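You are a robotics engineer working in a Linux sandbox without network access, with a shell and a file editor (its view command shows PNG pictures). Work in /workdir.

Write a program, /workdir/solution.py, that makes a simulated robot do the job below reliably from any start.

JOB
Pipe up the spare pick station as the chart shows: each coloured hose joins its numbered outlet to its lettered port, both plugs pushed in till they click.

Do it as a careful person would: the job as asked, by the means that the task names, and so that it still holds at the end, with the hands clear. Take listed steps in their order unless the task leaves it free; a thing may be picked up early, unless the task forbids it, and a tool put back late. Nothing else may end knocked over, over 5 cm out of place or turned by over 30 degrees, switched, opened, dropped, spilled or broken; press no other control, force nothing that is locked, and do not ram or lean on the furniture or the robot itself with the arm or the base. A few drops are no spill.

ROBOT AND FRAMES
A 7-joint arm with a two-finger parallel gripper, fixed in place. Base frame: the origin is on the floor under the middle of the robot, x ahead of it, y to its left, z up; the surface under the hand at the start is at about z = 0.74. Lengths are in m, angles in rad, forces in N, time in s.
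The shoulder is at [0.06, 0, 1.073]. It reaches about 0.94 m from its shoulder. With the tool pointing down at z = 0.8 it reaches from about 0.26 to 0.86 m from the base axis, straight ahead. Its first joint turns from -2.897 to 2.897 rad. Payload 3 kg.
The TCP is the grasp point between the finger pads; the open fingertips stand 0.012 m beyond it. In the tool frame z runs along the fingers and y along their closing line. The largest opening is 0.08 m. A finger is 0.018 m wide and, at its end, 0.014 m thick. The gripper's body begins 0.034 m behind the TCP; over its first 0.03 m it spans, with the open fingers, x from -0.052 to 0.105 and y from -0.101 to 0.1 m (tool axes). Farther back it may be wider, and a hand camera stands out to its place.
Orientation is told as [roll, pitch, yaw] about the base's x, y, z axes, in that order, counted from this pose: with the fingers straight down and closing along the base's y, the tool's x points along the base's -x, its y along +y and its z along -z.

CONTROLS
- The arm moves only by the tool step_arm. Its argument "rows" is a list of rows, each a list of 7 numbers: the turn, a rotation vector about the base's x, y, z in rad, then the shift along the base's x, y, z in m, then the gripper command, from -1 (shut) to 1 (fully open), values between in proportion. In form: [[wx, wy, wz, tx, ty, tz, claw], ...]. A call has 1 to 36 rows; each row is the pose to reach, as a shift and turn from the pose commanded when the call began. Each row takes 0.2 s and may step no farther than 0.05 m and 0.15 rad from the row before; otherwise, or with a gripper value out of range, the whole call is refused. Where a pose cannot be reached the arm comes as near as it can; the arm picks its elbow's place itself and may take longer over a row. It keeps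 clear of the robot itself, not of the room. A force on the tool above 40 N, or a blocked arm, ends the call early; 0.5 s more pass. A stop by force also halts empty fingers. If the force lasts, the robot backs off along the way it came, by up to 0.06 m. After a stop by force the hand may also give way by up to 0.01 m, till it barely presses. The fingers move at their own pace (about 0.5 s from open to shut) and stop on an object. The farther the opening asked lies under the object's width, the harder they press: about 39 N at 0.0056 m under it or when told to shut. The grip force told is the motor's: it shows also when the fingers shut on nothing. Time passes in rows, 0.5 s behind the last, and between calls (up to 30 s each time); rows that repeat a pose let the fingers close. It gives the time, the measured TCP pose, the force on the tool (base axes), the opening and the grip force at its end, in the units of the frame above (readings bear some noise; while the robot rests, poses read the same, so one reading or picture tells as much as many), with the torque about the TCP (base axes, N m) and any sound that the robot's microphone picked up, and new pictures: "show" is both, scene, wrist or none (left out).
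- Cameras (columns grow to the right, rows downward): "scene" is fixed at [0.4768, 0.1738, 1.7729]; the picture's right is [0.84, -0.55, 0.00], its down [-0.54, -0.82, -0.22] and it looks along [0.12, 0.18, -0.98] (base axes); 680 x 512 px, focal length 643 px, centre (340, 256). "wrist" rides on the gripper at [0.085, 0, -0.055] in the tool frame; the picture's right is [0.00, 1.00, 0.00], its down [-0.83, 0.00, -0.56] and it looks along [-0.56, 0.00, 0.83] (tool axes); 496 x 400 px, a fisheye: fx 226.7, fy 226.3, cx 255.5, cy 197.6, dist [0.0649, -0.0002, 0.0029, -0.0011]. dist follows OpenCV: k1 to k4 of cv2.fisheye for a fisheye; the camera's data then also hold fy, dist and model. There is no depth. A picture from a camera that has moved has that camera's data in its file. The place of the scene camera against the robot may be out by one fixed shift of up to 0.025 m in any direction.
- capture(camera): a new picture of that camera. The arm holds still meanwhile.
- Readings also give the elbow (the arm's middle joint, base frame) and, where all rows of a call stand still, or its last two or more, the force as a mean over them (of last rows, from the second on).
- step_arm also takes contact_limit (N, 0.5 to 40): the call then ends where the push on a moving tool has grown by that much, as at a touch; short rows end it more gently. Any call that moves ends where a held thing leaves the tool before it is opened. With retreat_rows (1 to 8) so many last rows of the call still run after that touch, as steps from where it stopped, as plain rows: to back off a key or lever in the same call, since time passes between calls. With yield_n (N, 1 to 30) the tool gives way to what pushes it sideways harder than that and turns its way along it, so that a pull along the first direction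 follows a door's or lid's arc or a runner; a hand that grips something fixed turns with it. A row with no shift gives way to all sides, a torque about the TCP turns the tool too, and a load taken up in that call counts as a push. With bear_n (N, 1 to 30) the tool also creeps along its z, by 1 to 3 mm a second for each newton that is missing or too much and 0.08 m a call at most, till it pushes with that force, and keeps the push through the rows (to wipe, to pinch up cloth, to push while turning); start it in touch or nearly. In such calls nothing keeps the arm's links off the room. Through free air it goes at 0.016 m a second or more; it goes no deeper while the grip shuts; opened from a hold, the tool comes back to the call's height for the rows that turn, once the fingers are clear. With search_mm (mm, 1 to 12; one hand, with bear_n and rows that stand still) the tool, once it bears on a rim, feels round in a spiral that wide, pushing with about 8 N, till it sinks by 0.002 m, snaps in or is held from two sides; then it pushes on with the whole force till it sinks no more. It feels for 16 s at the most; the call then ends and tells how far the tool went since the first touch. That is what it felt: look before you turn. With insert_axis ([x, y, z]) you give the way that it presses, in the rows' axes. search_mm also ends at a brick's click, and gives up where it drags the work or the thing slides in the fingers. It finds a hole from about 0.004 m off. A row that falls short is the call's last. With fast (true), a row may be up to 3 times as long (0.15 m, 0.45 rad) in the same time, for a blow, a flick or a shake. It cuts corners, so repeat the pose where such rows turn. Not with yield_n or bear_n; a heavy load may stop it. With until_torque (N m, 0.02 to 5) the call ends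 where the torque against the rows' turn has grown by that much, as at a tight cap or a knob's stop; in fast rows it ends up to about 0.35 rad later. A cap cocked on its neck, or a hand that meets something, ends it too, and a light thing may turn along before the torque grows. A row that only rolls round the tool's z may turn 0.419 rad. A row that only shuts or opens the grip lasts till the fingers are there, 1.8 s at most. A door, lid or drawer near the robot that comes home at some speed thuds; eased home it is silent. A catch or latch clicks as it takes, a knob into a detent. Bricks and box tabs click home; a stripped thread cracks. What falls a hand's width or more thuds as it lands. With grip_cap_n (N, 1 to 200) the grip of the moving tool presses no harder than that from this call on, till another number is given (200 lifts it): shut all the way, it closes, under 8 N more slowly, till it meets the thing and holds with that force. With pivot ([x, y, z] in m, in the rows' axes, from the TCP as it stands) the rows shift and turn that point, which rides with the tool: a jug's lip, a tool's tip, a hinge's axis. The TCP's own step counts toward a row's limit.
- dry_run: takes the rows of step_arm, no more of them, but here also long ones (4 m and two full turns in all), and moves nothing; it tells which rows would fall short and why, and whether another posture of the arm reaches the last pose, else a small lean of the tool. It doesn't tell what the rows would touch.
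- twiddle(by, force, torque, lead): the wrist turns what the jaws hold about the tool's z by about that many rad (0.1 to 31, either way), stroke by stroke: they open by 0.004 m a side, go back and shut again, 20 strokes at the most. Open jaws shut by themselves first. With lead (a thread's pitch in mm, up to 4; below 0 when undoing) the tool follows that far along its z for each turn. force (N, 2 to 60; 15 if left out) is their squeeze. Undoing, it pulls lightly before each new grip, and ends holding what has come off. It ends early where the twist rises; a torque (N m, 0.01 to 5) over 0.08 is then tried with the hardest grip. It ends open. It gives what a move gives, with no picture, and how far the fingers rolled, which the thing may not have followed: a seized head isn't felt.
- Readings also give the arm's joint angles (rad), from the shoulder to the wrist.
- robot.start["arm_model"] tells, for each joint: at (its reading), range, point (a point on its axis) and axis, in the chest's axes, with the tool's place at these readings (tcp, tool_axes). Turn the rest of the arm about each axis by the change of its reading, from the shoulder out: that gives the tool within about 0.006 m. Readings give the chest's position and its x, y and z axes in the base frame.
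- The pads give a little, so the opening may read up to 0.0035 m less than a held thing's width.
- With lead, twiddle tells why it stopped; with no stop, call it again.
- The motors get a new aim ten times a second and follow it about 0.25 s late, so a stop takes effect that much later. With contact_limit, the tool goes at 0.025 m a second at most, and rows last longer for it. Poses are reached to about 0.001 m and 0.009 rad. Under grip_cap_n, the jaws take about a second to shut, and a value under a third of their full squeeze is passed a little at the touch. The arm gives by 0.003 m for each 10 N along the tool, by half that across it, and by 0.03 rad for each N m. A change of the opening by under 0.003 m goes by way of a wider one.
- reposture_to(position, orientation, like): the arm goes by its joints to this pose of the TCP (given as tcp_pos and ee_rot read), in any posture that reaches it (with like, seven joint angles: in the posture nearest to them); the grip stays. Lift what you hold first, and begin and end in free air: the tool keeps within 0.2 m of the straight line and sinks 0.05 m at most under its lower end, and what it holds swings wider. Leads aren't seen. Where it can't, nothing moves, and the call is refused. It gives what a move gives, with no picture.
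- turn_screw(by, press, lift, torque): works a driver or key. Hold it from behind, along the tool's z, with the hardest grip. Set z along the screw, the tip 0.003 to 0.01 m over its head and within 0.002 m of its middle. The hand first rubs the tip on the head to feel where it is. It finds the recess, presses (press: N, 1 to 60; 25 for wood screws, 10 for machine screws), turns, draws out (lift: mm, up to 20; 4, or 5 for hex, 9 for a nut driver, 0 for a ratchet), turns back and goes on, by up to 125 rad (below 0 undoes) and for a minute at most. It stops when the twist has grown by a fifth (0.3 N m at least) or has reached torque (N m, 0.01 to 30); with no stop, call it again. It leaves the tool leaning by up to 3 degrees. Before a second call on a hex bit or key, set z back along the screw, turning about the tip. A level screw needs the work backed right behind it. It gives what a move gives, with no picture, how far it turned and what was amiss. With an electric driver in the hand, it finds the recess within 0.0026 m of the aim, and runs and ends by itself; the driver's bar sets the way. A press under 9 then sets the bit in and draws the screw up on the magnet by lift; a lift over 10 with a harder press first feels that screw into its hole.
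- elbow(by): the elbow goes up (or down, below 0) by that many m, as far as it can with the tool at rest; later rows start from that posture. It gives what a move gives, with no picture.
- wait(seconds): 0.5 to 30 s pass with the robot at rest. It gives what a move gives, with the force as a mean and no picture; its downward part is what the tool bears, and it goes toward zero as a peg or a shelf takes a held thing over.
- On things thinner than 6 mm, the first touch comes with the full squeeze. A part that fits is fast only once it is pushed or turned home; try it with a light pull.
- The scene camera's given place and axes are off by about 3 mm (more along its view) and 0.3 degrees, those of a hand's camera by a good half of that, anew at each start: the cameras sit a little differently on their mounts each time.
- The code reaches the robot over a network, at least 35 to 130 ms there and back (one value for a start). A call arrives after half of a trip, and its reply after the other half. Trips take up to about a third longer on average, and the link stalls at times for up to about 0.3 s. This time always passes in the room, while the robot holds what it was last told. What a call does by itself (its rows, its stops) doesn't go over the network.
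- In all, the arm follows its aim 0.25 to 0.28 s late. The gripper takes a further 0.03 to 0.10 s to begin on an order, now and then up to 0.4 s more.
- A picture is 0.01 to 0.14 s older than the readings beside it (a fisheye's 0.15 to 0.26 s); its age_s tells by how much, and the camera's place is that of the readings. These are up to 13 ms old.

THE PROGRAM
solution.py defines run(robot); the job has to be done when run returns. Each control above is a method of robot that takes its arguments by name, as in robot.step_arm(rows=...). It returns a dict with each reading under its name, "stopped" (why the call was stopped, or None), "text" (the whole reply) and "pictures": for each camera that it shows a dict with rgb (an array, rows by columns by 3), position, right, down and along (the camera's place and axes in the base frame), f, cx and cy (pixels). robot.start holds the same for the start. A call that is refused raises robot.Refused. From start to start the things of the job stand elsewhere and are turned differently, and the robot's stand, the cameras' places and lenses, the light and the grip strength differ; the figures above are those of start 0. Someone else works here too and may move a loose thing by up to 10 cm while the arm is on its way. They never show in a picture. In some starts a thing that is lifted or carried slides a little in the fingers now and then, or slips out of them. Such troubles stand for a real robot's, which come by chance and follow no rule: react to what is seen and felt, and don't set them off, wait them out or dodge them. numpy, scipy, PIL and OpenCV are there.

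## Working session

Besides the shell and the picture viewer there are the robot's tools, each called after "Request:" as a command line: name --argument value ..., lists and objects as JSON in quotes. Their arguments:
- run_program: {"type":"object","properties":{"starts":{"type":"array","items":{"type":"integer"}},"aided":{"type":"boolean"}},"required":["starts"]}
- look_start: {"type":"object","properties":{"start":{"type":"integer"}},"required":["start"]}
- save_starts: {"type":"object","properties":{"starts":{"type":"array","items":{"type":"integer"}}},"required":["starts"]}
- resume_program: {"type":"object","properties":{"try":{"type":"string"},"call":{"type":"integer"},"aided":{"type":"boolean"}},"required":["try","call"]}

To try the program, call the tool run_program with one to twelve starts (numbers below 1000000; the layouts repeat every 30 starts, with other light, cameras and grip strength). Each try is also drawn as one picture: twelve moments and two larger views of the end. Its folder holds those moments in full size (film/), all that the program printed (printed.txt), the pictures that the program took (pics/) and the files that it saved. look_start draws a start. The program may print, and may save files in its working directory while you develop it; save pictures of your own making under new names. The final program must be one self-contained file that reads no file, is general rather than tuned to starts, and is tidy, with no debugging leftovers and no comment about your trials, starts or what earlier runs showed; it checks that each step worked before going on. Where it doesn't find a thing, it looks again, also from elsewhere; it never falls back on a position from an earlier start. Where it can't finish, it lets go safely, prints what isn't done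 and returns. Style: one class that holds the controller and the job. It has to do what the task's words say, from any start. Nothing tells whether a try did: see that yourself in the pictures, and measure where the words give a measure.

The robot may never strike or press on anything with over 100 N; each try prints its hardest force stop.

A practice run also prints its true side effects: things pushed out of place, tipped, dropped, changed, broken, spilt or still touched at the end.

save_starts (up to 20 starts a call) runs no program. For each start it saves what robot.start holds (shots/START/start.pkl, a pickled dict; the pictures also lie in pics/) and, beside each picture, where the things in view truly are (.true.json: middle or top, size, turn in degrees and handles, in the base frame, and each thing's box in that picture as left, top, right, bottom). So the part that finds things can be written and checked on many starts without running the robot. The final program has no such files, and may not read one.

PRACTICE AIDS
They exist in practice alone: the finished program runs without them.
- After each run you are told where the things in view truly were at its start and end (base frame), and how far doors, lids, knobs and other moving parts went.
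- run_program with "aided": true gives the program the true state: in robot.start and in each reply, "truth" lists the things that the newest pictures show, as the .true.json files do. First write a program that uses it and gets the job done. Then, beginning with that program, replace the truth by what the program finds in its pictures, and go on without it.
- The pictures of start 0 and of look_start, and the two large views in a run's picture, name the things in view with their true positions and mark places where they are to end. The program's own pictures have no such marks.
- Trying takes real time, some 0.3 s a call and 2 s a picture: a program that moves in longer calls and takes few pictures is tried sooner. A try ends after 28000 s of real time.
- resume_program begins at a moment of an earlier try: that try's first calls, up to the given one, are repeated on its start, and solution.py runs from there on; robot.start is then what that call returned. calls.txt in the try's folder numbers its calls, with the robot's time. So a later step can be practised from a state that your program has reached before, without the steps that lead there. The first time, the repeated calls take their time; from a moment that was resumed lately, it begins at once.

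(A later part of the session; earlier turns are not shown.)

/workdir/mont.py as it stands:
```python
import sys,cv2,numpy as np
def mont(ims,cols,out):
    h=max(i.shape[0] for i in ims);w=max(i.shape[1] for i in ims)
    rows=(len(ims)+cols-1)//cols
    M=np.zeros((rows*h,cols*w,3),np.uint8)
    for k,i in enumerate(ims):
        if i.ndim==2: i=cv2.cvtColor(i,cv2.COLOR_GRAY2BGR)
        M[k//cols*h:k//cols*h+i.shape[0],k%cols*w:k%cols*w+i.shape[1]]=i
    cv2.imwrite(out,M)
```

View /workdir/v/sc0.png

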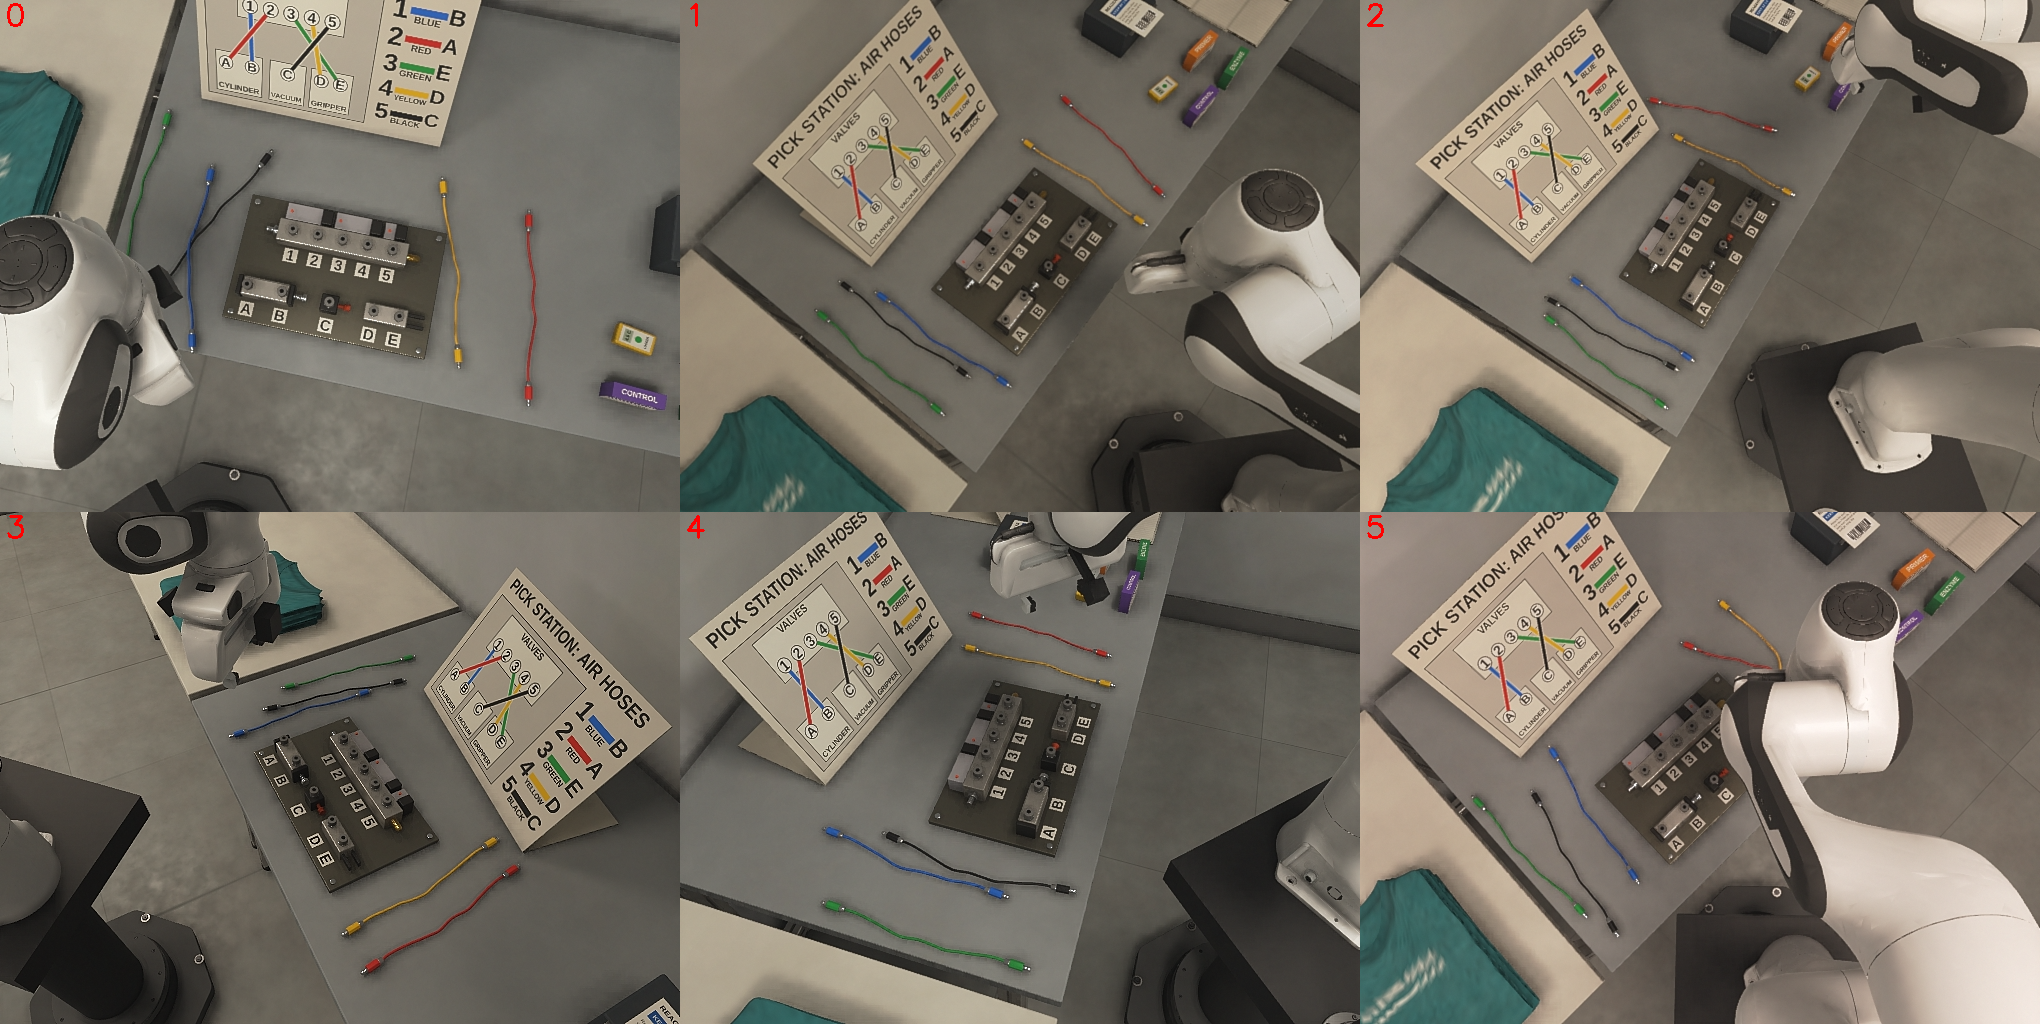

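View /workdir/v/sc1.png

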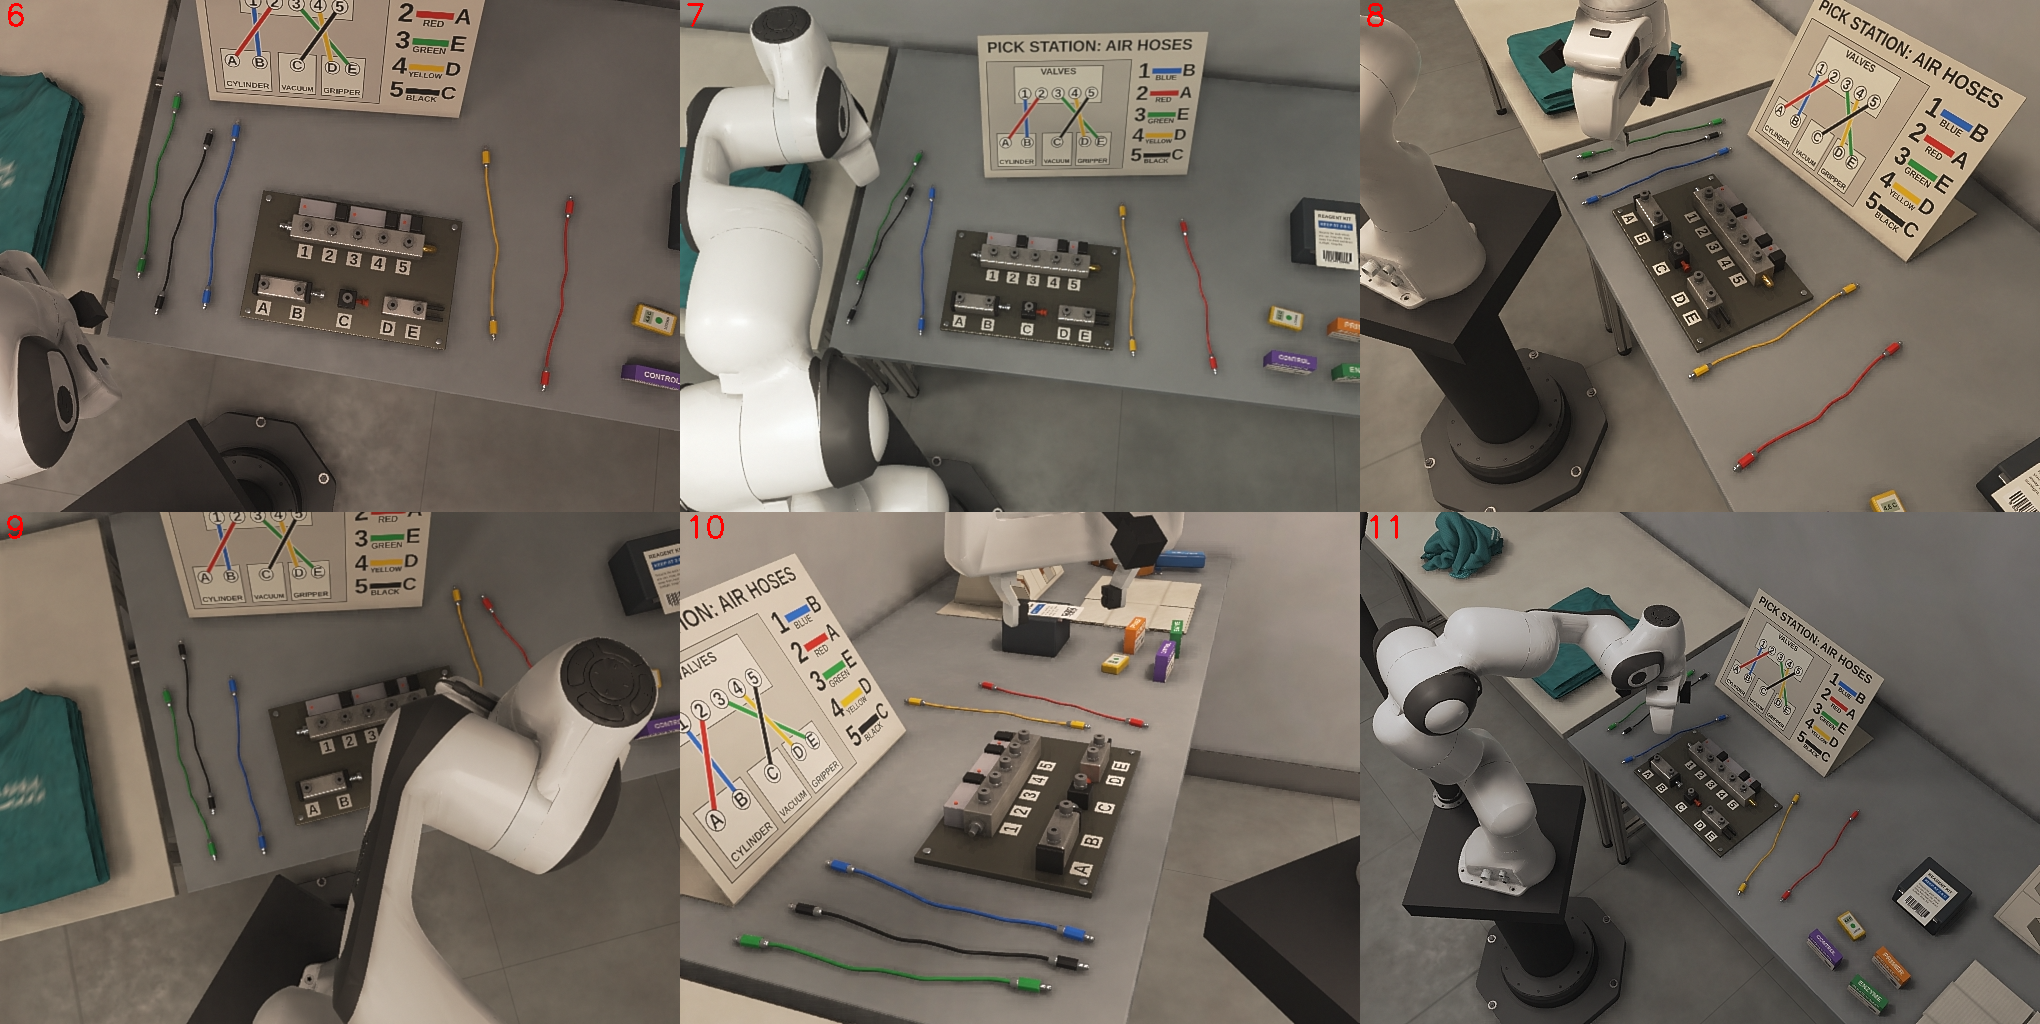

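View /workdir/v/sc2.png

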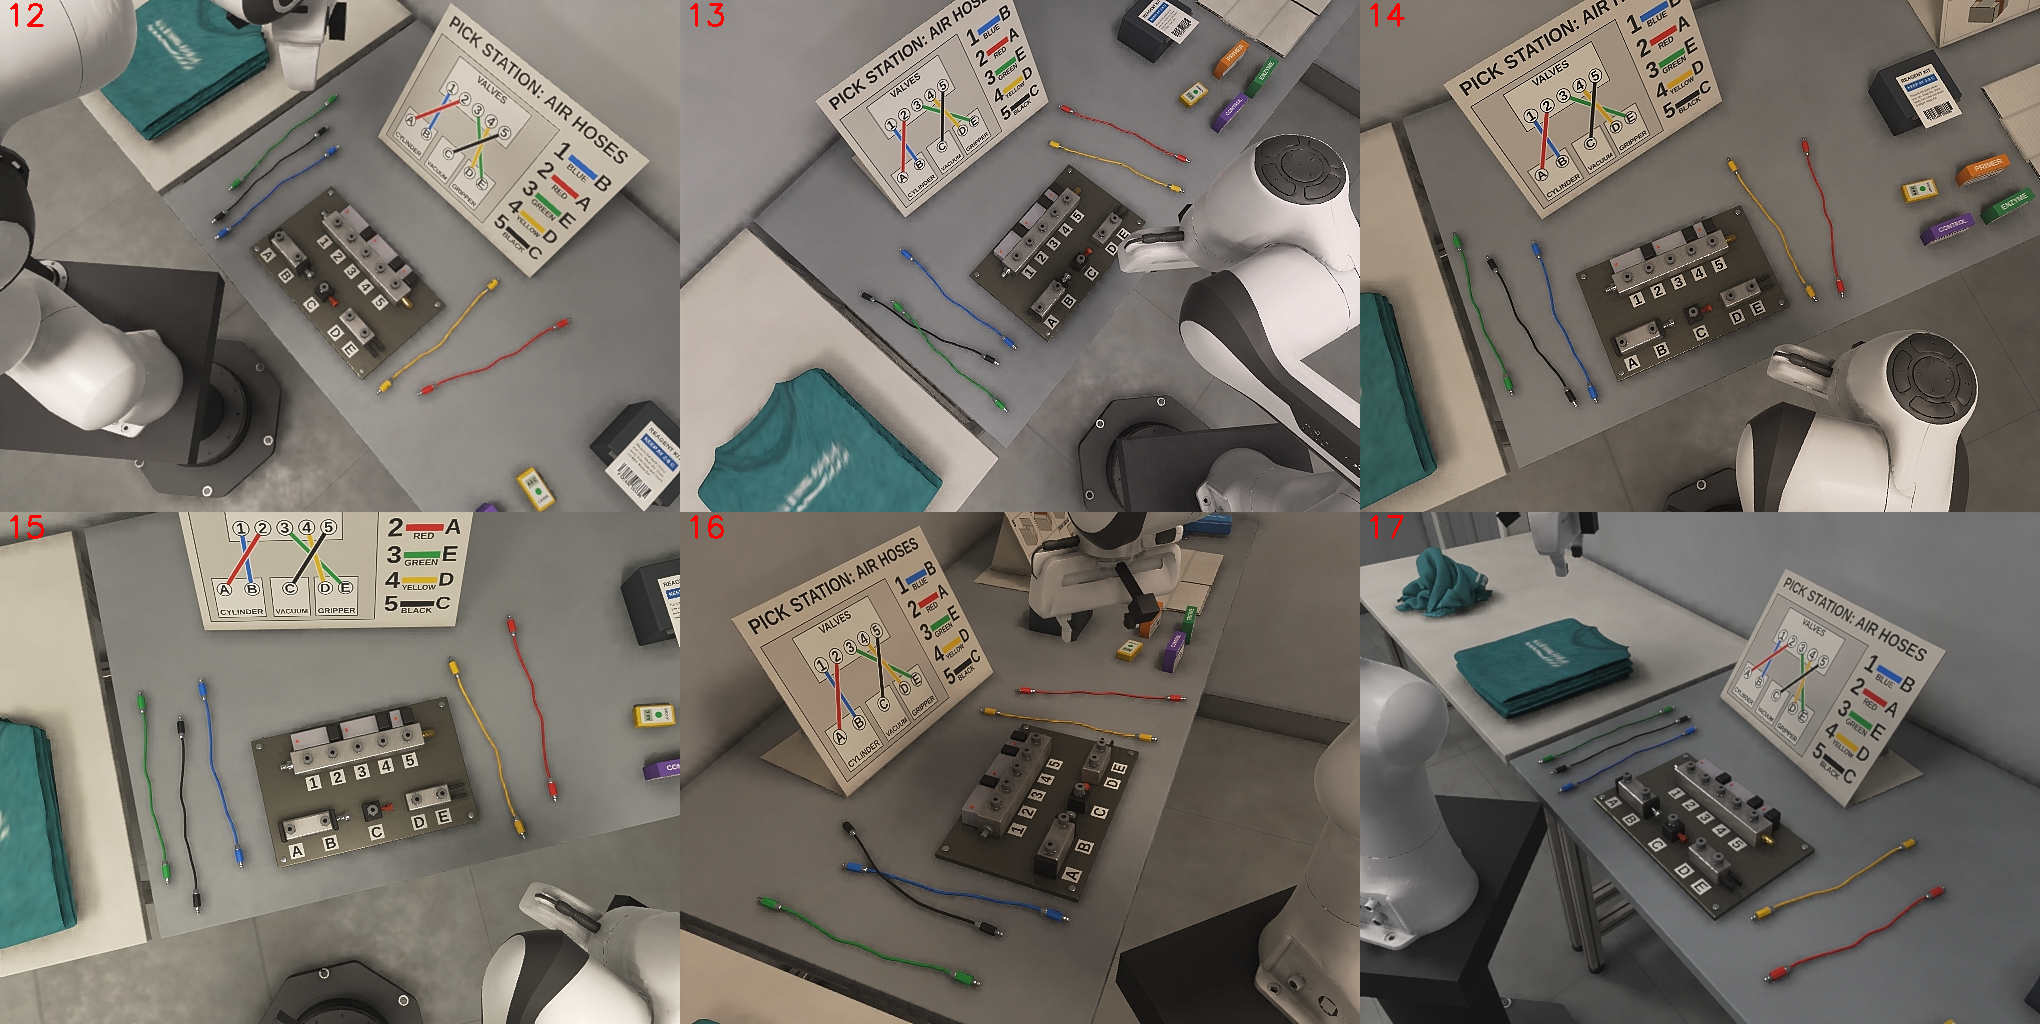

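View /workdir/v/sc3.png

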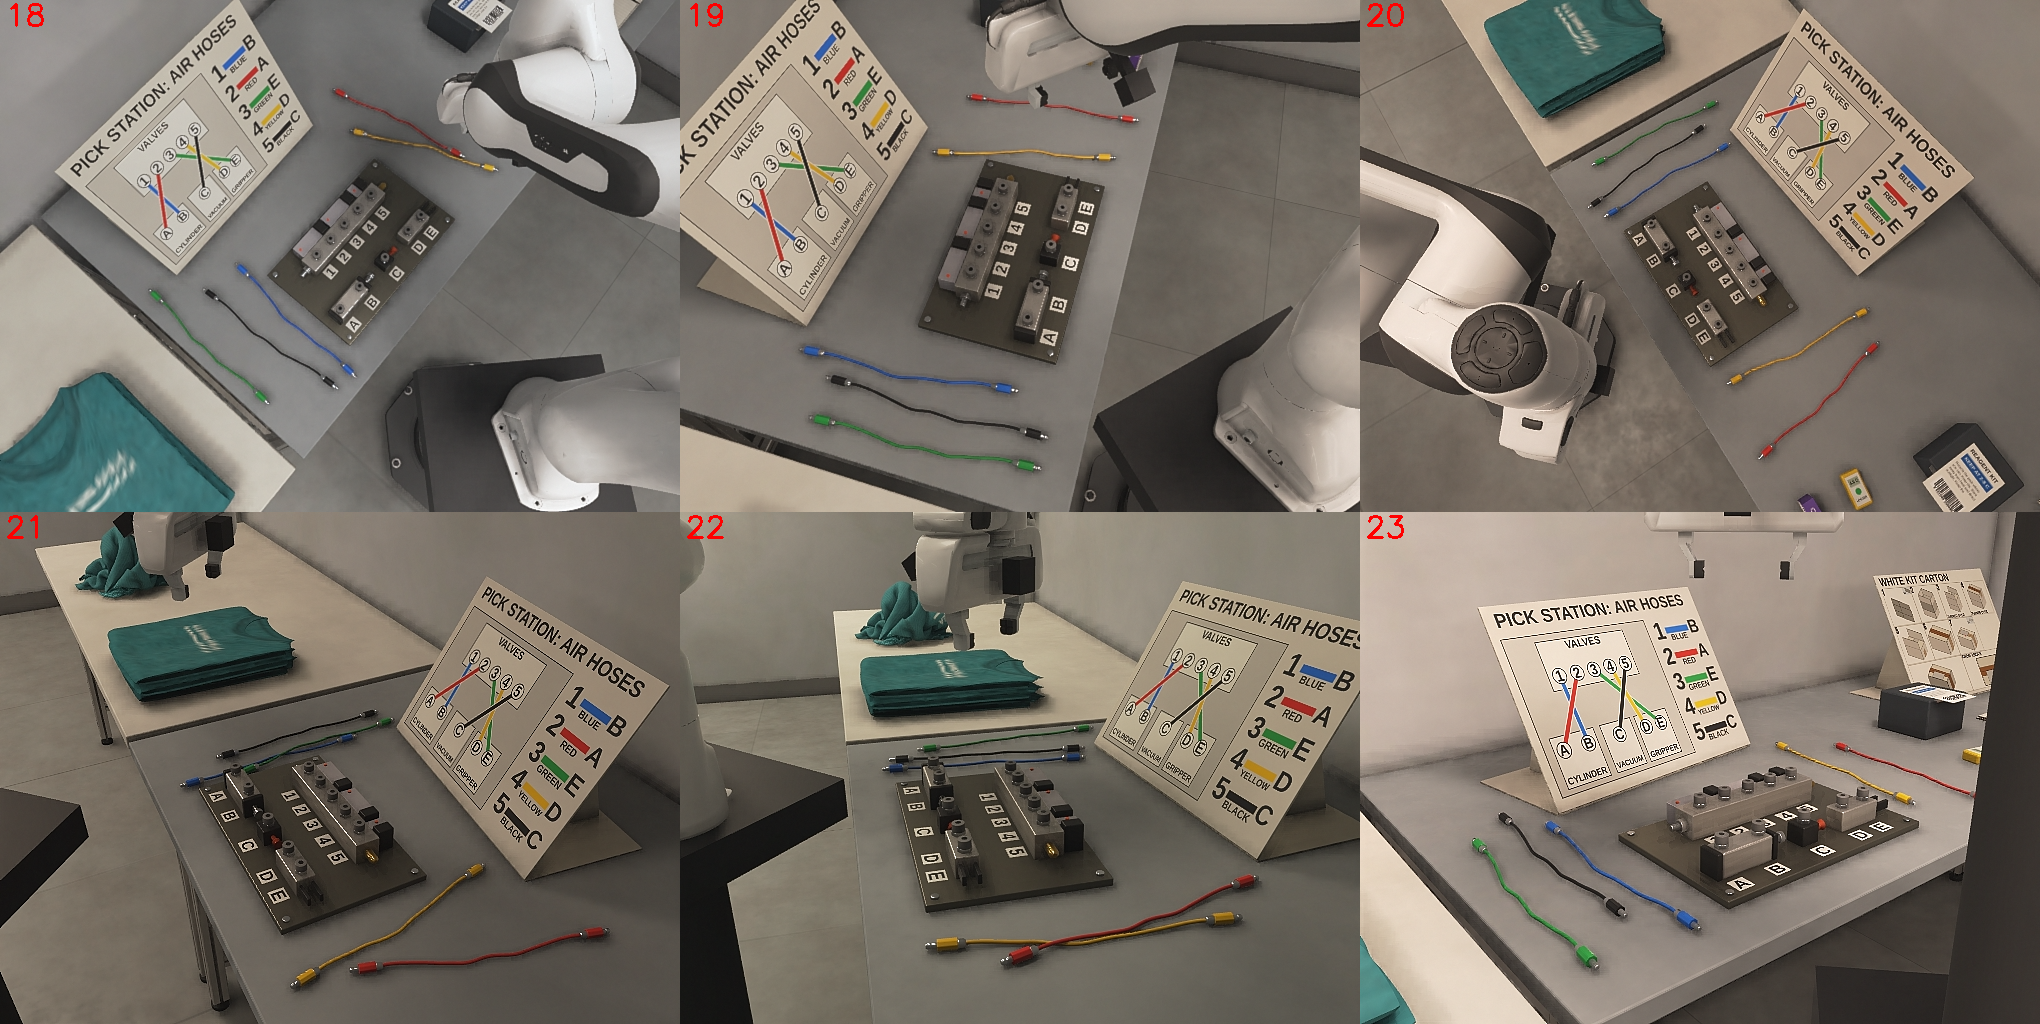

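View /workdir/v/sc4.png

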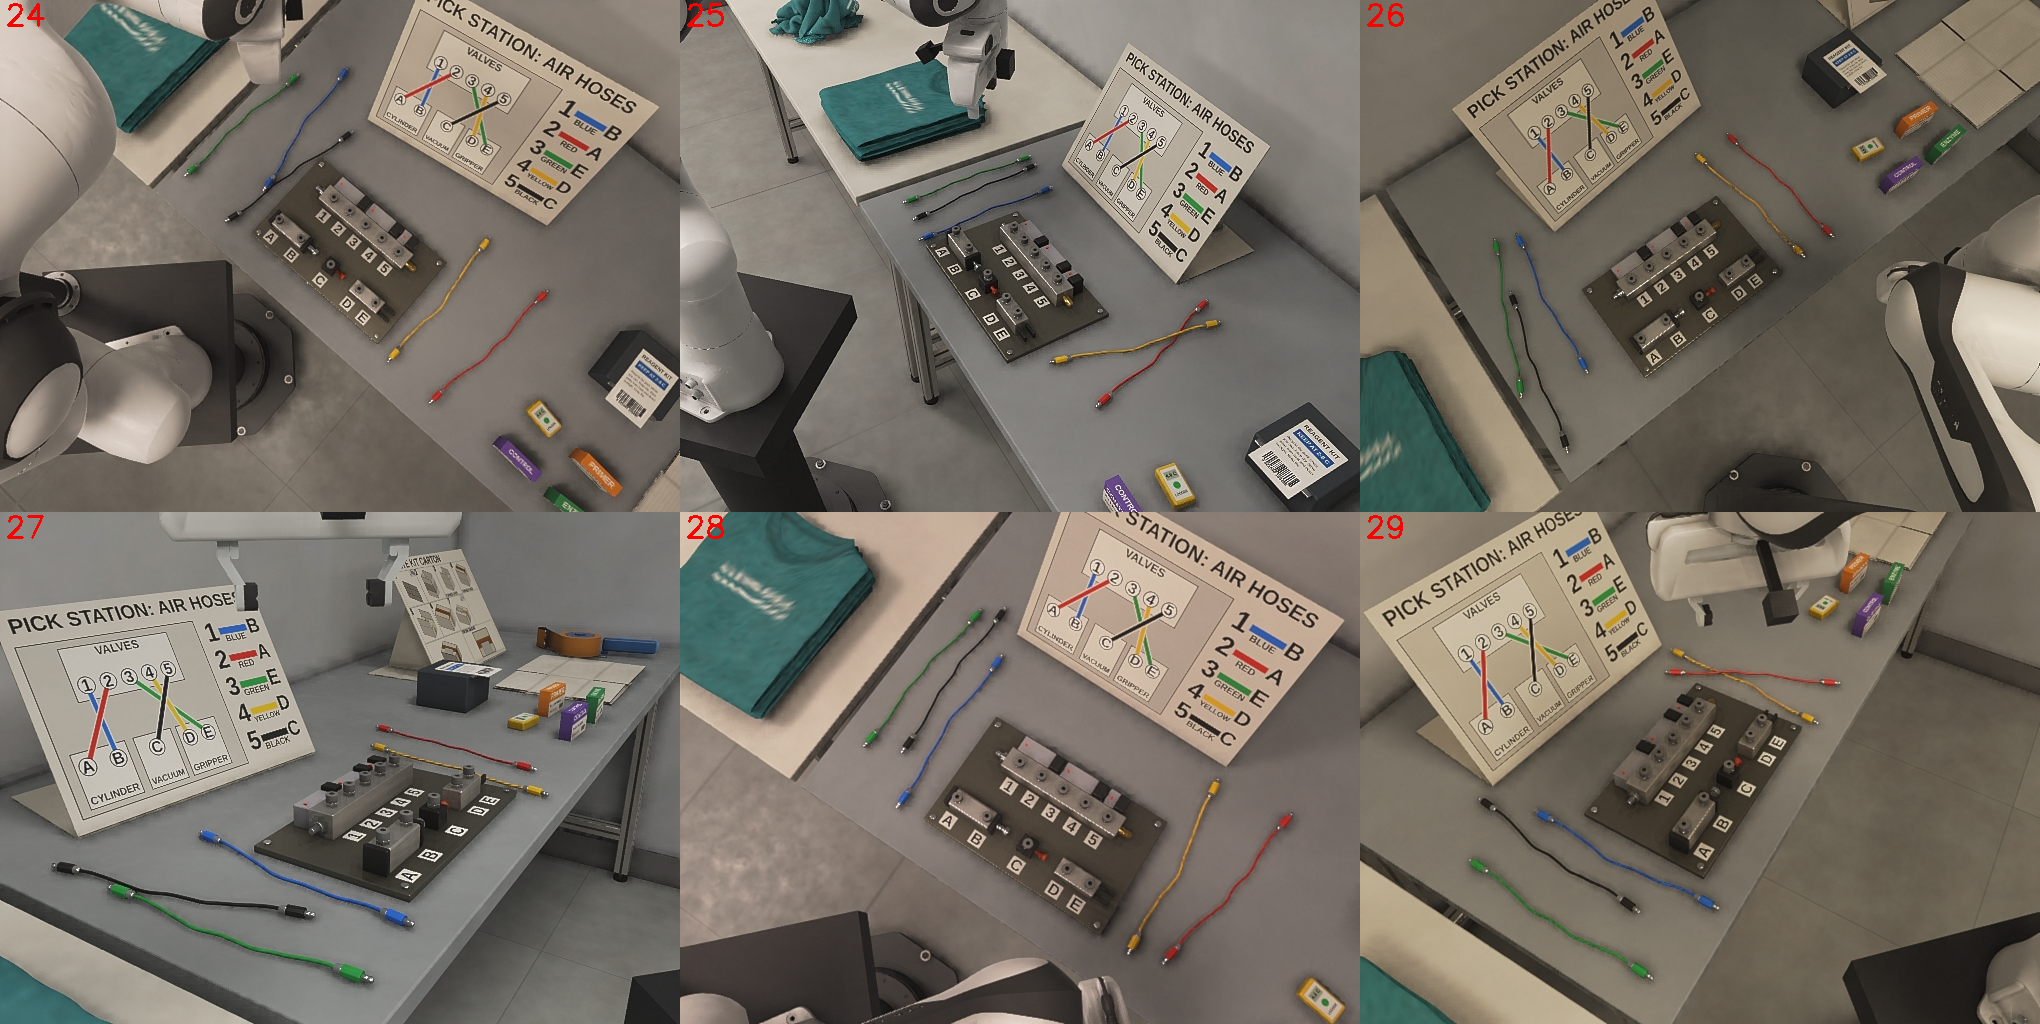

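```bash
cd /workdir; python3 -c "
import pickle,json,numpy as np
np.set_printoptions(precision=3,suppress=True,linewidth=200)
names=set()
for s in range(30):
    d=pickle.load(open(f'shots/{s}/start.pkl','rb'))
    sc=d['pictures']['scene']
    print(s,d['tcp_pos'],d['ee_rot'],d['chest position'],'cam',sc['position'],sc['along'],sc['f'],sc['rgb'].shape, d['pictures']['wrist']['f'], d['pictures']['wrist']['rgb'].shape)
    T={}
    for c in ['scene','wrist']:
        for t in json.load(open(f'shots/{s}/pics/000_{c}.true.json'))['things']:
            names.add(t['name'])
            if 'plug' in t['name']: T[(t['name'][:3],tuple(t['centre']))]=1
    print('    ',' '.join(f'{k[0]}({k[1][0]:.2f},{k[1][1]:.2f})' for k in sorted(T)), set(k[1][2] for k in T))
print(names)
"
```

```text
0 [0.3474, 0.3491, 1.0766] [0.0, 0.0, 0.0] [0.0, 0.0001, 1.0731] cam [0.477 0.174 1.773] [ 0.121  0.184 -0.976] 643.0 (512, 680, 3) 226.7 (400, 496, 3)
     bla(0.33,0.47) bla(0.59,0.56) blu(0.33,0.36) blu(0.50,0.59) gre(0.29,0.52) gre(0.49,0.72) red(0.73,0.01) red(0.90,0.23) yel(0.67,0.11) yel(0.82,0.36) {0.746}
1 [0.3954, 0.1519, 1.0091] [0.0, 0.0, 0.0] [0.0001, -0.0001, 1.073] cam [0.222 0.401 1.741] [ 0.309 -0.04  -0.95 ] 534.9 (512, 680, 3) 226.7 (400, 496, 3)
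     bla(0.34,0.51) bla(0.54,0.72) blu(0.32,0.44) blu(0.50,0.65) gre(0.28,0.56) gre(0.48,0.76) red(0.65,0.08) red(0.89,0.23) yel(0.59,0.13) yel(0.80,0.33) {0.746}
2 [0.526, -0.0663, 1.0695] [0.0, 0.0, 0.0] [0.0, 0.0, 1.0731] cam [0.122 0.336 1.708] [ 0.293 -0.072 -0.953] 470.8 (512, 680, 3) 226.7 (400, 496, 3)
     bla(0.19,0.38) bla(0.38,0.59) blu(0.20,0.34) blu(0.41,0.54) gre(0.13,0.42) gre(0.34,0.60) red(0.67,0.04) red(0.81,0.29) yel(0.51,0.04) yel(0.70,0.25) {0.746}
3 [0.3878, 0.2916, 1.0634] [0.0, 0.0, 0.0] [0.0, 0.0001, 1.0731] cam [ 0.679 -0.204  1.527] [-0.191  0.597 -0.779] 526.4 (512, 680, 3) 226.7 (400, 496, 3)
     bla(0.31,0.50) bla(0.54,0.66) blu(0.27,0.41) blu(0.48,0.60) gre(0.32,0.57) gre(0.54,0.74) red(0.65,0.05) red(0.83,0.27) yel(0.61,0.09) yel(0.79,0.31) {0.746}
4 [0.5086, 0.234, 1.0113] [0.0, 0.0, 0.0] [0.0002, 0.0001, 1.073] cam [-0.091  0.626  1.555] [ 0.523 -0.279 -0.805] 589.8 (512, 680, 3) 226.7 (400, 496, 3)
     bla(0.20,0.39) bla(0.40,0.58) blu(0.24,0.48) blu(0.45,0.66) gre(0.13,0.50) gre(0.33,0.70) red(0.60,0.06) red(0.82,0.23) yel(0.53,0.10) yel(0.74,0.29) {0.746}
5 [0.4563, 0.0303, 1.0269] [0.0, 0.0, 0.0] [-0.0, -0.0001, 1.073] cam [0.2   0.161 1.755] [ 0.229  0.004 -0.974] 536.5 (512, 680, 3) 226.7 (400, 496, 3)
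     bla(0.14,0.33) bla(0.37,0.49) blu(0.23,0.30) blu(0.46,0.46) gre(0.17,0.39) gre(0.36,0.60) red(0.60,-0.06) red(0.69,0.20) yel(0.54,0.01) yel(0.78,0.13) {0.746}
6 [0.1764, 0.3548, 1.0112] [0.001, 0.0, 0.0] [0.0001, -0.0002, 1.073] cam [0.417 0.144 1.786] [ 0.098  0.135 -0.986] 652.0 (512, 680, 3) 226.7 (400, 496, 3)
     bla(0.23,0.39) bla(0.45,0.58) blu(0.30,0.36) blu(0.49,0.56) gre(0.24,0.46) gre(0.44,0.66) red(0.66,-0.06) red(0.86,0.13) yel(0.64,0.05) yel(0.80,0.28) {0.746}
7 [0.3394, 0.4452, 1.1043] [0.0, 0.0, 0.0] [0.0001, -0.0002, 1.0731] cam [ 0.23  -0.166  2.034] [ 0.233  0.298 -0.925] 703.4 (512, 680, 3) 226.7 (400, 496, 3)
     bla(0.20,0.36) bla(0.45,0.51) blu(0.30,0.26) blu(0.48,0.48) gre(0.26,0.41) gre(0.50,0.56) red(0.69,-0.14) red(0.83,0.10) yel(0.59,-0.02) yel(0.76,0.20) {0.746}
8 [0.4017, 0.0848, 1.0548] [0.0, 0.0, 0.0] [0.0001, 0.0, 1.0731] cam [ 0.663 -0.459  1.481] [-0.186  0.617 -0.764] 571.8 (512, 680, 3) 226.7 (400, 496, 3)
     bla(0.19,0.27) bla(0.40,0.46) blu(0.24,0.21) blu(0.44,0.41) gre(0.18,0.33) gre(0.40,0.50) red(0.63,-0.18) red(0.80,0.05) yel(0.53,-0.07) yel(0.72,0.14) {0.746}
9 [0.4458, 0.0395, 1.0781] [0.0, 0.0, 0.0] [-0.0, 0.0002, 1.073] cam [0.257 0.143 1.761] [ 0.128  0.076 -0.989] 589.0 (512, 680, 3) 226.7 (400, 496, 3)
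     bla(0.21,0.37) bla(0.41,0.57) blu(0.20,0.26) blu(0.41,0.46) gre(0.14,0.33) gre(0.33,0.55) red(0.63,-0.10) red(0.77,0.14) yel(0.54,0.01) yel(0.76,0.20) {0.746}
10 [0.2253, 0.3742, 1.0715] [0.0, 0.0, 0.0] [-0.0, 0.0002, 1.0731] cam [-0.275  0.686  1.247] [ 0.765 -0.394 -0.509] 703.4 (512, 680, 3) 226.7 (400, 496, 3)
     bla(0.14,0.41) bla(0.34,0.61) blu(0.17,0.38) blu(0.39,0.56) gre(0.14,0.45) gre(0.31,0.67) red(0.53,0.05) red(0.77,0.20) yel(0.57,0.14) yel(0.77,0.34) {0.746}
11 [0.3867, 0.2476, 1.0182] [0.0, 0.0, 0.0] [-0.0001, 0.0, 1.0731] cam [ 0.531 -0.736  2.227] [-0.034  0.571 -0.82 ] 703.4 (512, 680, 3) 226.7 (400, 496, 3)
     bla(0.26,0.40) bla(0.45,0.60) blu(0.27,0.30) blu(0.51,0.46) gre(0.21,0.41) gre(0.41,0.61) red(0.67,-0.06) red(0.84,0.17) yel(0.57,-0.04) yel(0.70,0.21) {0.746}
12 [0.3346, 0.4489, 1.0914] [0.0, 0.0, 0.0] [0.0001, -0.0, 1.0729] cam [ 0.429 -0.124  1.745] [-0.025  0.346 -0.938] 550.8 (512, 680, 3) 226.7 (400, 496, 3)
     bla(0.15,0.33) bla(0.33,0.54) blu(0.16,0.29) blu(0.36,0.50) gre(0.17,0.40) gre(0.35,0.62) red(0.56,0.02) red(0.81,0.16) yel(0.49,0.02) yel(0.69,0.23) {0.746}
13 [0.4131, 0.1615, 1.0863] [0.0, 0.0, 0.0] [-0.0, 0.0, 1.0731] cam [0.247 0.39  1.729] [ 0.274 -0.024 -0.961] 490.5 (512, 680, 3) 226.7 (400, 496, 3)
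     bla(0.33,0.45) bla(0.48,0.69) blu(0.36,0.41) blu(0.56,0.61) gre(0.25,0.44) gre(0.45,0.63) red(0.73,0.00) red(0.88,0.24) yel(0.66,0.03) yel(0.79,0.28) {0.746}
14 [0.4072, 0.0647, 1.0365] [0.0, 0.0, 0.0] [-0.0001, 0.0001, 1.0732] cam [0.302 0.215 1.768] [ 0.256  0.1   -0.962] 580.2 (512, 680, 3) 226.7 (400, 496, 3)
     bla(0.27,0.44) bla(0.43,0.67) blu(0.29,0.40) blu(0.49,0.61) gre(0.25,0.55) gre(0.45,0.75) red(0.62,0.06) red(0.86,0.21) yel(0.59,0.11) yel(0.77,0.33) {0.746}
15 [0.4943, -0.0373, 1.01] [0.0, 0.0, 0.0] [0.0001, 0.0001, 1.0729] cam [0.402 0.239 1.781] [ 0.127  0.079 -0.989] 646.6 (512, 680, 3) 226.7 (400, 496, 3)
     bla(0.25,0.42) bla(0.47,0.59) blu(0.34,0.40) blu(0.54,0.60) gre(0.26,0.48) gre(0.47,0.68) red(0.70,0.03) red(0.90,0.22) yel(0.61,0.04) yel(0.79,0.27) {0.746}
16 [0.4718, 0.1005, 1.0087] [0.0, 0.0, 0.0] [0.0001, -0.0, 1.073] cam [-0.201  0.513  1.412] [ 0.701 -0.294 -0.65 ] 635.3 (512, 680, 3) 226.7 (400, 496, 3)
     bla(0.26,0.35) bla(0.50,0.48) blu(0.24,0.27) blu(0.42,0.49) gre(0.20,0.40) gre(0.40,0.60) red(0.60,-0.15) red(0.73,0.10) yel(0.52,-0.04) yel(0.69,0.18) {0.746}
17 [0.196, 0.4484, 1.0906] [0.001, 0.0, 0.0] [0.0, -0.0, 1.073] cam [ 0.52  -0.508  1.412] [-0.077  0.781 -0.62 ] 571.7 (512, 680, 3) 226.7 (400, 496, 3)
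     bla(0.17,0.30) bla(0.38,0.50) blu(0.20,0.26) blu(0.40,0.46) gre(0.14,0.33) gre(0.34,0.53) red(0.57,-0.08) red(0.81,0.08) yel(0.55,0.01) yel(0.78,0.17) {0.746}
18 [0.4959, 0.0893, 1.0298] [0.0, 0.0, 0.0] [-0.0, -0.0002, 1.073] cam [0.102 0.368 1.73 ] [ 0.291 -0.025 -0.956] 527.6 (512, 680, 3) 226.7 (400, 496, 3)
     bla(0.15,0.38) bla(0.34,0.59) blu(0.17,0.34) blu(0.38,0.53) gre(0.14,0.50) gre(0.34,0.70) red(0.60,0.08) red(0.76,0.31) yel(0.56,0.02) yel(0.66,0.28) {0.746}
19 [0.4043, 0.1382, 1.1093] [0.0, 0.0, 0.0] [0.0001, -0.0, 1.073] cam [-0.02   0.453  1.582] [ 0.457 -0.254 -0.853] 628.0 (512, 680, 3) 226.7 (400, 496, 3)
     bla(0.18,0.31) bla(0.38,0.51) blu(0.25,0.31) blu(0.44,0.53) gre(0.15,0.34) gre(0.33,0.55) red(0.60,-0.13) red(0.78,0.09) yel(0.54,-0.04) yel(0.69,0.20) {0.746}
20 [0.3913, -0.0828, 1.0663] [0.0, 0.0, 0.0] [-0.0, -0.0001, 1.0731] cam [ 0.55  -0.115  1.755] [-0.062  0.295 -0.954] 516.0 (512, 680, 3) 226.7 (400, 496, 3)
     bla(0.25,0.28) bla(0.43,0.50) blu(0.29,0.27) blu(0.49,0.47) gre(0.23,0.38) gre(0.44,0.57) red(0.69,-0.13) red(0.85,0.10) yel(0.61,-0.02) yel(0.83,0.16) {0.746}
21 [0.3379, 0.348, 1.0698] [0.0, 0.002, 0.0] [-0.0001, 0.0, 1.073] cam [ 0.803 -0.446  1.367] [-0.256  0.786 -0.563] 671.2 (512, 680, 3) 226.7 (400, 496, 3)
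     bla(0.32,0.41) bla(0.51,0.62) blu(0.30,0.32) blu(0.50,0.52) gre(0.37,0.38) gre(0.55,0.60) red(0.67,0.05) red(0.92,0.18) yel(0.61,0.01) yel(0.76,0.25) {0.746}
22 [0.4523, 0.1752, 1.002] [0.0, 0.0, 0.0] [-0.0002, -0.0001, 1.073] cam [ 0.874 -0.502  1.164] [-0.464  0.798 -0.385] 703.4 (512, 680, 3) 226.7 (400, 496, 3)
     bla(0.19,0.32) bla(0.41,0.50) blu(0.21,0.28) blu(0.43,0.46) gre(0.20,0.38) gre(0.38,0.59) red(0.61,-0.02) red(0.76,0.22) yel(0.54,-0.04) yel(0.76,0.14) {0.746}
23 [0.38, 0.3016, 1.0733] [0.0, 0.0, 0.0] [-0.0, -0.0001, 1.0729] cam [-0.373  0.263  1.12 ] [ 0.936  0.1   -0.337] 703.4 (512, 680, 3) 226.7 (400, 496, 3)
     bla(0.23,0.41) bla(0.44,0.61) blu(0.22,0.34) blu(0.42,0.54) gre(0.15,0.42) gre(0.36,0.61) red(0.59,-0.04) red(0.81,0.14) yel(0.57,0.07) yel(0.80,0.24) {0.746}
24 [0.3051, 0.4695, 1.0976] [0.0, 0.0, 0.0] [-0.0002, 0.0, 1.0729] cam [0.366 0.029 1.76 ] [ 0.012  0.164 -0.987] 522.5 (512, 680, 3) 226.7 (400, 496, 3)
     bla(0.18,0.30) bla(0.42,0.46) blu(0.26,0.37) blu(0.42,0.59) gre(0.10,0.40) gre(0.32,0.59) red(0.55,-0.07) red(0.77,0.10) yel(0.48,0.01) yel(0.68,0.21) {0.746}
25 [0.3674, 0.4224, 1.075] [0.0, 0.0, 0.0] [0.0, 0.0003, 1.0732] cam [ 0.696 -0.544  1.698] [-0.184  0.696 -0.694] 703.4 (512, 680, 3) 226.7 (400, 496, 3)
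     bla(0.21,0.46) bla(0.39,0.68) blu(0.24,0.40) blu(0.44,0.61) gre(0.17,0.50) gre(0.36,0.71) red(0.66,0.10) red(0.79,0.35) yel(0.57,0.17) yel(0.81,0.31) {0.746}
26 [0.4354, -0.0406, 1.0365] [0.0, 0.002, 0.0] [0.0002, 0.0002, 1.073] cam [0.207 0.262 1.72 ] [ 0.337  0.044 -0.941] 526.5 (512, 680, 3) 226.7 (400, 496, 3)
     bla(0.20,0.49) bla(0.43,0.65) blu(0.33,0.49) blu(0.55,0.66) gre(0.28,0.59) gre(0.54,0.71) red(0.66,0.06) red(0.84,0.27) yel(0.61,0.11) yel(0.79,0.33) {0.746}
27 [0.2152, 0.4872, 1.0772] [0.0, 0.0, 0.0] [-0.0, -0.0001, 1.0729] cam [-0.29   0.573  1.137] [ 0.91  -0.201 -0.364] 693.3 (512, 680, 3) 226.7 (400, 496, 3)
     bla(0.32,0.49) bla(0.47,0.73) blu(0.29,0.39) blu(0.51,0.57) gre(0.22,0.46) gre(0.40,0.67) red(0.65,0.08) red(0.88,0.24) yel(0.56,0.11) yel(0.78,0.28) {0.746}
28 [0.4667, -0.0394, 1.0107] [0.0, 0.0, 0.0] [0.0002, -0.0001, 1.073] cam [0.391 0.086 1.752] [ 0.058  0.276 -0.959] 639.0 (512, 680, 3) 226.7 (400, 496, 3)
     bla(0.28,0.47) bla(0.48,0.67) blu(0.26,0.38) blu(0.46,0.58) gre(0.22,0.49) gre(0.43,0.68) red(0.62,0.06) red(0.85,0.21) yel(0.57,0.08) yel(0.76,0.29) {0.746}
29 [0.4503, 0.293, 1.0951] [0.0, 0.0, 0.0] [0.0002, -0.0, 1.0731] cam [-0.071  0.488  1.502] [ 0.603 -0.158 -0.782] 600.0 (512, 680, 3) 226.7 (400, 496, 3)
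     bla(0.31,0.48) bla(0.53,0.66) blu(0.28,0.38) blu(0.48,0.58) gre(0.21,0.48) gre(0.42,0.68) red(0.65,0.05) red(0.74,0.32) yel(0.57,0.12) yel(0.79,0.30) {0.746}
{'green air hose', 'black hose plug', 'blue air hose', 'control box', 'red air hose', 'yellow air hose', 'blue hose plug', 'green hose plug', 'folded teal t-shirt', 'piping chart', 'black air hose', 'yellow hose plug', 'red hose plug'}
```

```bash
cd /workdir; python3 -c "
from mont import *
a=cv2.imread('shots/27/pics/000_scene.png')[220:500,150:580]
b=cv2.imread('shots/22/pics/000_scene.png')[220:500,170:600]
mont([cv2.resize(x,None,fx=3,fy=3,interpolation=cv2.INTER_CUBIC) for x in (a,b)],1,'v/a.png')
"; grep -l "control box" shots/*/pics/*.true.json | head -3; python3 -c "
import json,glob
seen=set()
for f in sorted(glob.glob('shots/*/pics/*.true.json')):
    for t in json.load(open(f))['things']:
        if t['name'] in ('control box','piping chart','folded teal t-shirt'): print(f,t)
" | head -20
```

```text
shots/15/pics/000_scene.true.json
shots/15/pics/000_wrist.true.json
shots/18/pics/000_scene.true.json
shots/11/pics/000_scene.true.json {'name': 'piping chart', 'centre': [0.695, 0.493, 0.873], 'size': [0.42, 0.193, 0.265], 'yaw': -45.0, 'tilt': 0, 'foot_top_z': [0.74, 1.005], 'box': [355, 76, 525, 266]}
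shots/11/pics/000_wrist.true.json {'name': 'piping chart', 'centre': [0.695, 0.493, 0.873], 'size': [0.42, 0.193, 0.265], 'yaw': -45.0, 'tilt': 0, 'foot_top_z': [0.74, 1.005], 'box': [266, 176, 527, 375]}
shots/12/pics/000_scene.true.json {'name': 'piping chart', 'centre': [0.67, 0.463, 0.873], 'size': [0.42, 0.193, 0.265], 'yaw': -44.0, 'tilt': 0, 'foot_top_z': [0.74, 1.005], 'box': [378, 3, 650, 278]}
shots/12/pics/000_wrist.true.json {'name': 'piping chart', 'centre': [0.67, 0.463, 0.873], 'size': [0.42, 0.193, 0.265], 'yaw': -44.0, 'tilt': 0, 'foot_top_z': [0.74, 1.005], 'box': [184, 168, 384, 359]}
shots/15/pics/000_scene.true.json {'name': 'control box', 'centre': [0.824, -0.117, 0.765], 'size': [0.08, 0.022, 0.051], 'yaw': -48.0, 'tilt': 0, 'foot_top_z': [0.74, 0.791], 'box': [642, 247, 680, 269]}
shots/15/pics/000_wrist.true.json {'name': 'control box', 'centre': [0.824, -0.117, 0.765], 'size': [0.08, 0.022, 0.051], 'yaw': -48.0, 'tilt': 0, 'foot_top_z': [0.74, 0.791], 'box': [200, 258, 236, 295]}
shots/16/pics/000_scene.true.json {'name': 'piping chart', 'centre': [0.77, 0.355, 0.873], 'size': [0.42, 0.193, 0.265], 'yaw': -54.0, 'tilt': 0, 'foot_top_z': [0.74, 1.005], 'box': [51, 14, 313, 287]}
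shots/16/pics/000_wrist.true.json {'name': 'piping chart', 'centre': [0.77, 0.355, 0.873], 'size': [0.42, 0.193, 0.265], 'yaw': -54.0, 'tilt': 0, 'foot_top_z': [0.74, 1.005], 'box': [266, 178, 534, 385]}
shots/17/pics/000_scene.true.json {'name': 'folded teal t-shirt', 'centre': [0.044, 0.677, 0.788], 'size': [0.286, 0.372, 0.02], 'yaw': -45.0, 'tilt': 0, 'foot_top_z': [0.776, 0.801], 'box': [94, 106, 271, 192]}
shots/17/pics/000_wrist.true.json {'name': 'folded teal t-shirt', 'centre': [0.044, 0.677, 0.788], 'size': [0.286, 0.372, 0.02], 'yaw': -45.0, 'tilt': 0, 'foot_top_z': [0.776, 0.801], 'box': [258, -81, 505, 159]}
shots/18/pics/000_scene.true.json {'name': 'control box', 'centre': [0.682, -0.117, 0.765], 'size': [0.08, 0.022, 0.051], 'yaw': -48.0, 'tilt': 0, 'foot_top_z': [0.74, 0.791]}
shots/18/pics/000_wrist.true.json {'name': 'control box', 'centre': [0.682, -0.117, 0.765], 'size': [0.08, 0.022, 0.051], 'yaw': -48.0, 'tilt': 0, 'foot_top_z': [0.74, 0.791], 'box': [131, 199, 169, 243]}
shots/2/pics/000_scene.true.json {'name': 'control box', 'centre': [0.718, -0.152, 0.765], 'size': [0.08, 0.022, 0.051], 'yaw': -48.0, 'tilt': 0, 'foot_top_z': [0.74, 0.791], 'box': [468, 83, 491, 112]}
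shots/2/pics/000_wrist.true.json {'name': 'control box', 'centre': [0.718, -0.152, 0.765], 'size': [0.08, 0.022, 0.051], 'yaw': -48.0, 'tilt': 0, 'foot_top_z': [0.74, 0.791], 'box': [195, 188, 233, 231]}
shots/22/pics/000_scene.true.json {'name': 'piping chart', 'centre': [0.653, 0.481, 0.873], 'size': [0.42, 0.193, 0.265], 'yaw': -38.0, 'tilt': 0, 'foot_top_z': [0.74, 1.005], 'box': [414, 69, 680, 351]}
shots/22/pics/000_wrist.true.json {'name': 'piping chart', 'centre': [0.653, 0.481, 0.873], 'size': [0.42, 0.193, 0.265], 'yaw': -38.0, 'tilt': 0, 'foot_top_z': [0.74, 1.005], 'box': [295, 106, 532, 382]}
shots/23/pics/000_scene.true.json {'name': 'piping chart', 'centre': [0.69, 0.501, 0.873], 'size': [0.42, 0.193, 0.265], 'yaw': -35.0, 'tilt': 0, 'foot_top_z': [0.74, 1.005], 'box': [117, 75, 390, 305]}
shots/23/pics/000_wrist.true.json {'name': 'piping chart', 'centre': [0.69, 0.501, 0.873], 'size': [0.42, 0.193, 0.265], 'yaw': -35.0, 'tilt': 0, 'foot_top_z': [0.74, 1.005], 'box': [257, 156, 492, 359]}
shots/25/pics/000_scene.true.json {'name': 'piping chart', 'centre': [0.666, 0.615, 0.873], 'size': [0.42, 0.193, 0.265], 'yaw': -47.0, 'tilt': 0, 'foot_top_z': [0.74, 1.005], 'box': [382, 43, 591, 285]}
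shots/25/pics/000_wrist.true.json {'name': 'piping chart', 'centre': [0.666, 0.615, 0.873], 'size': [0.42, 0.193, 0.265], 'yaw': -47.0, 'tilt': 0, 'foot_top_z': [0.74, 1.005], 'box': [245, 158, 490, 366]}
```

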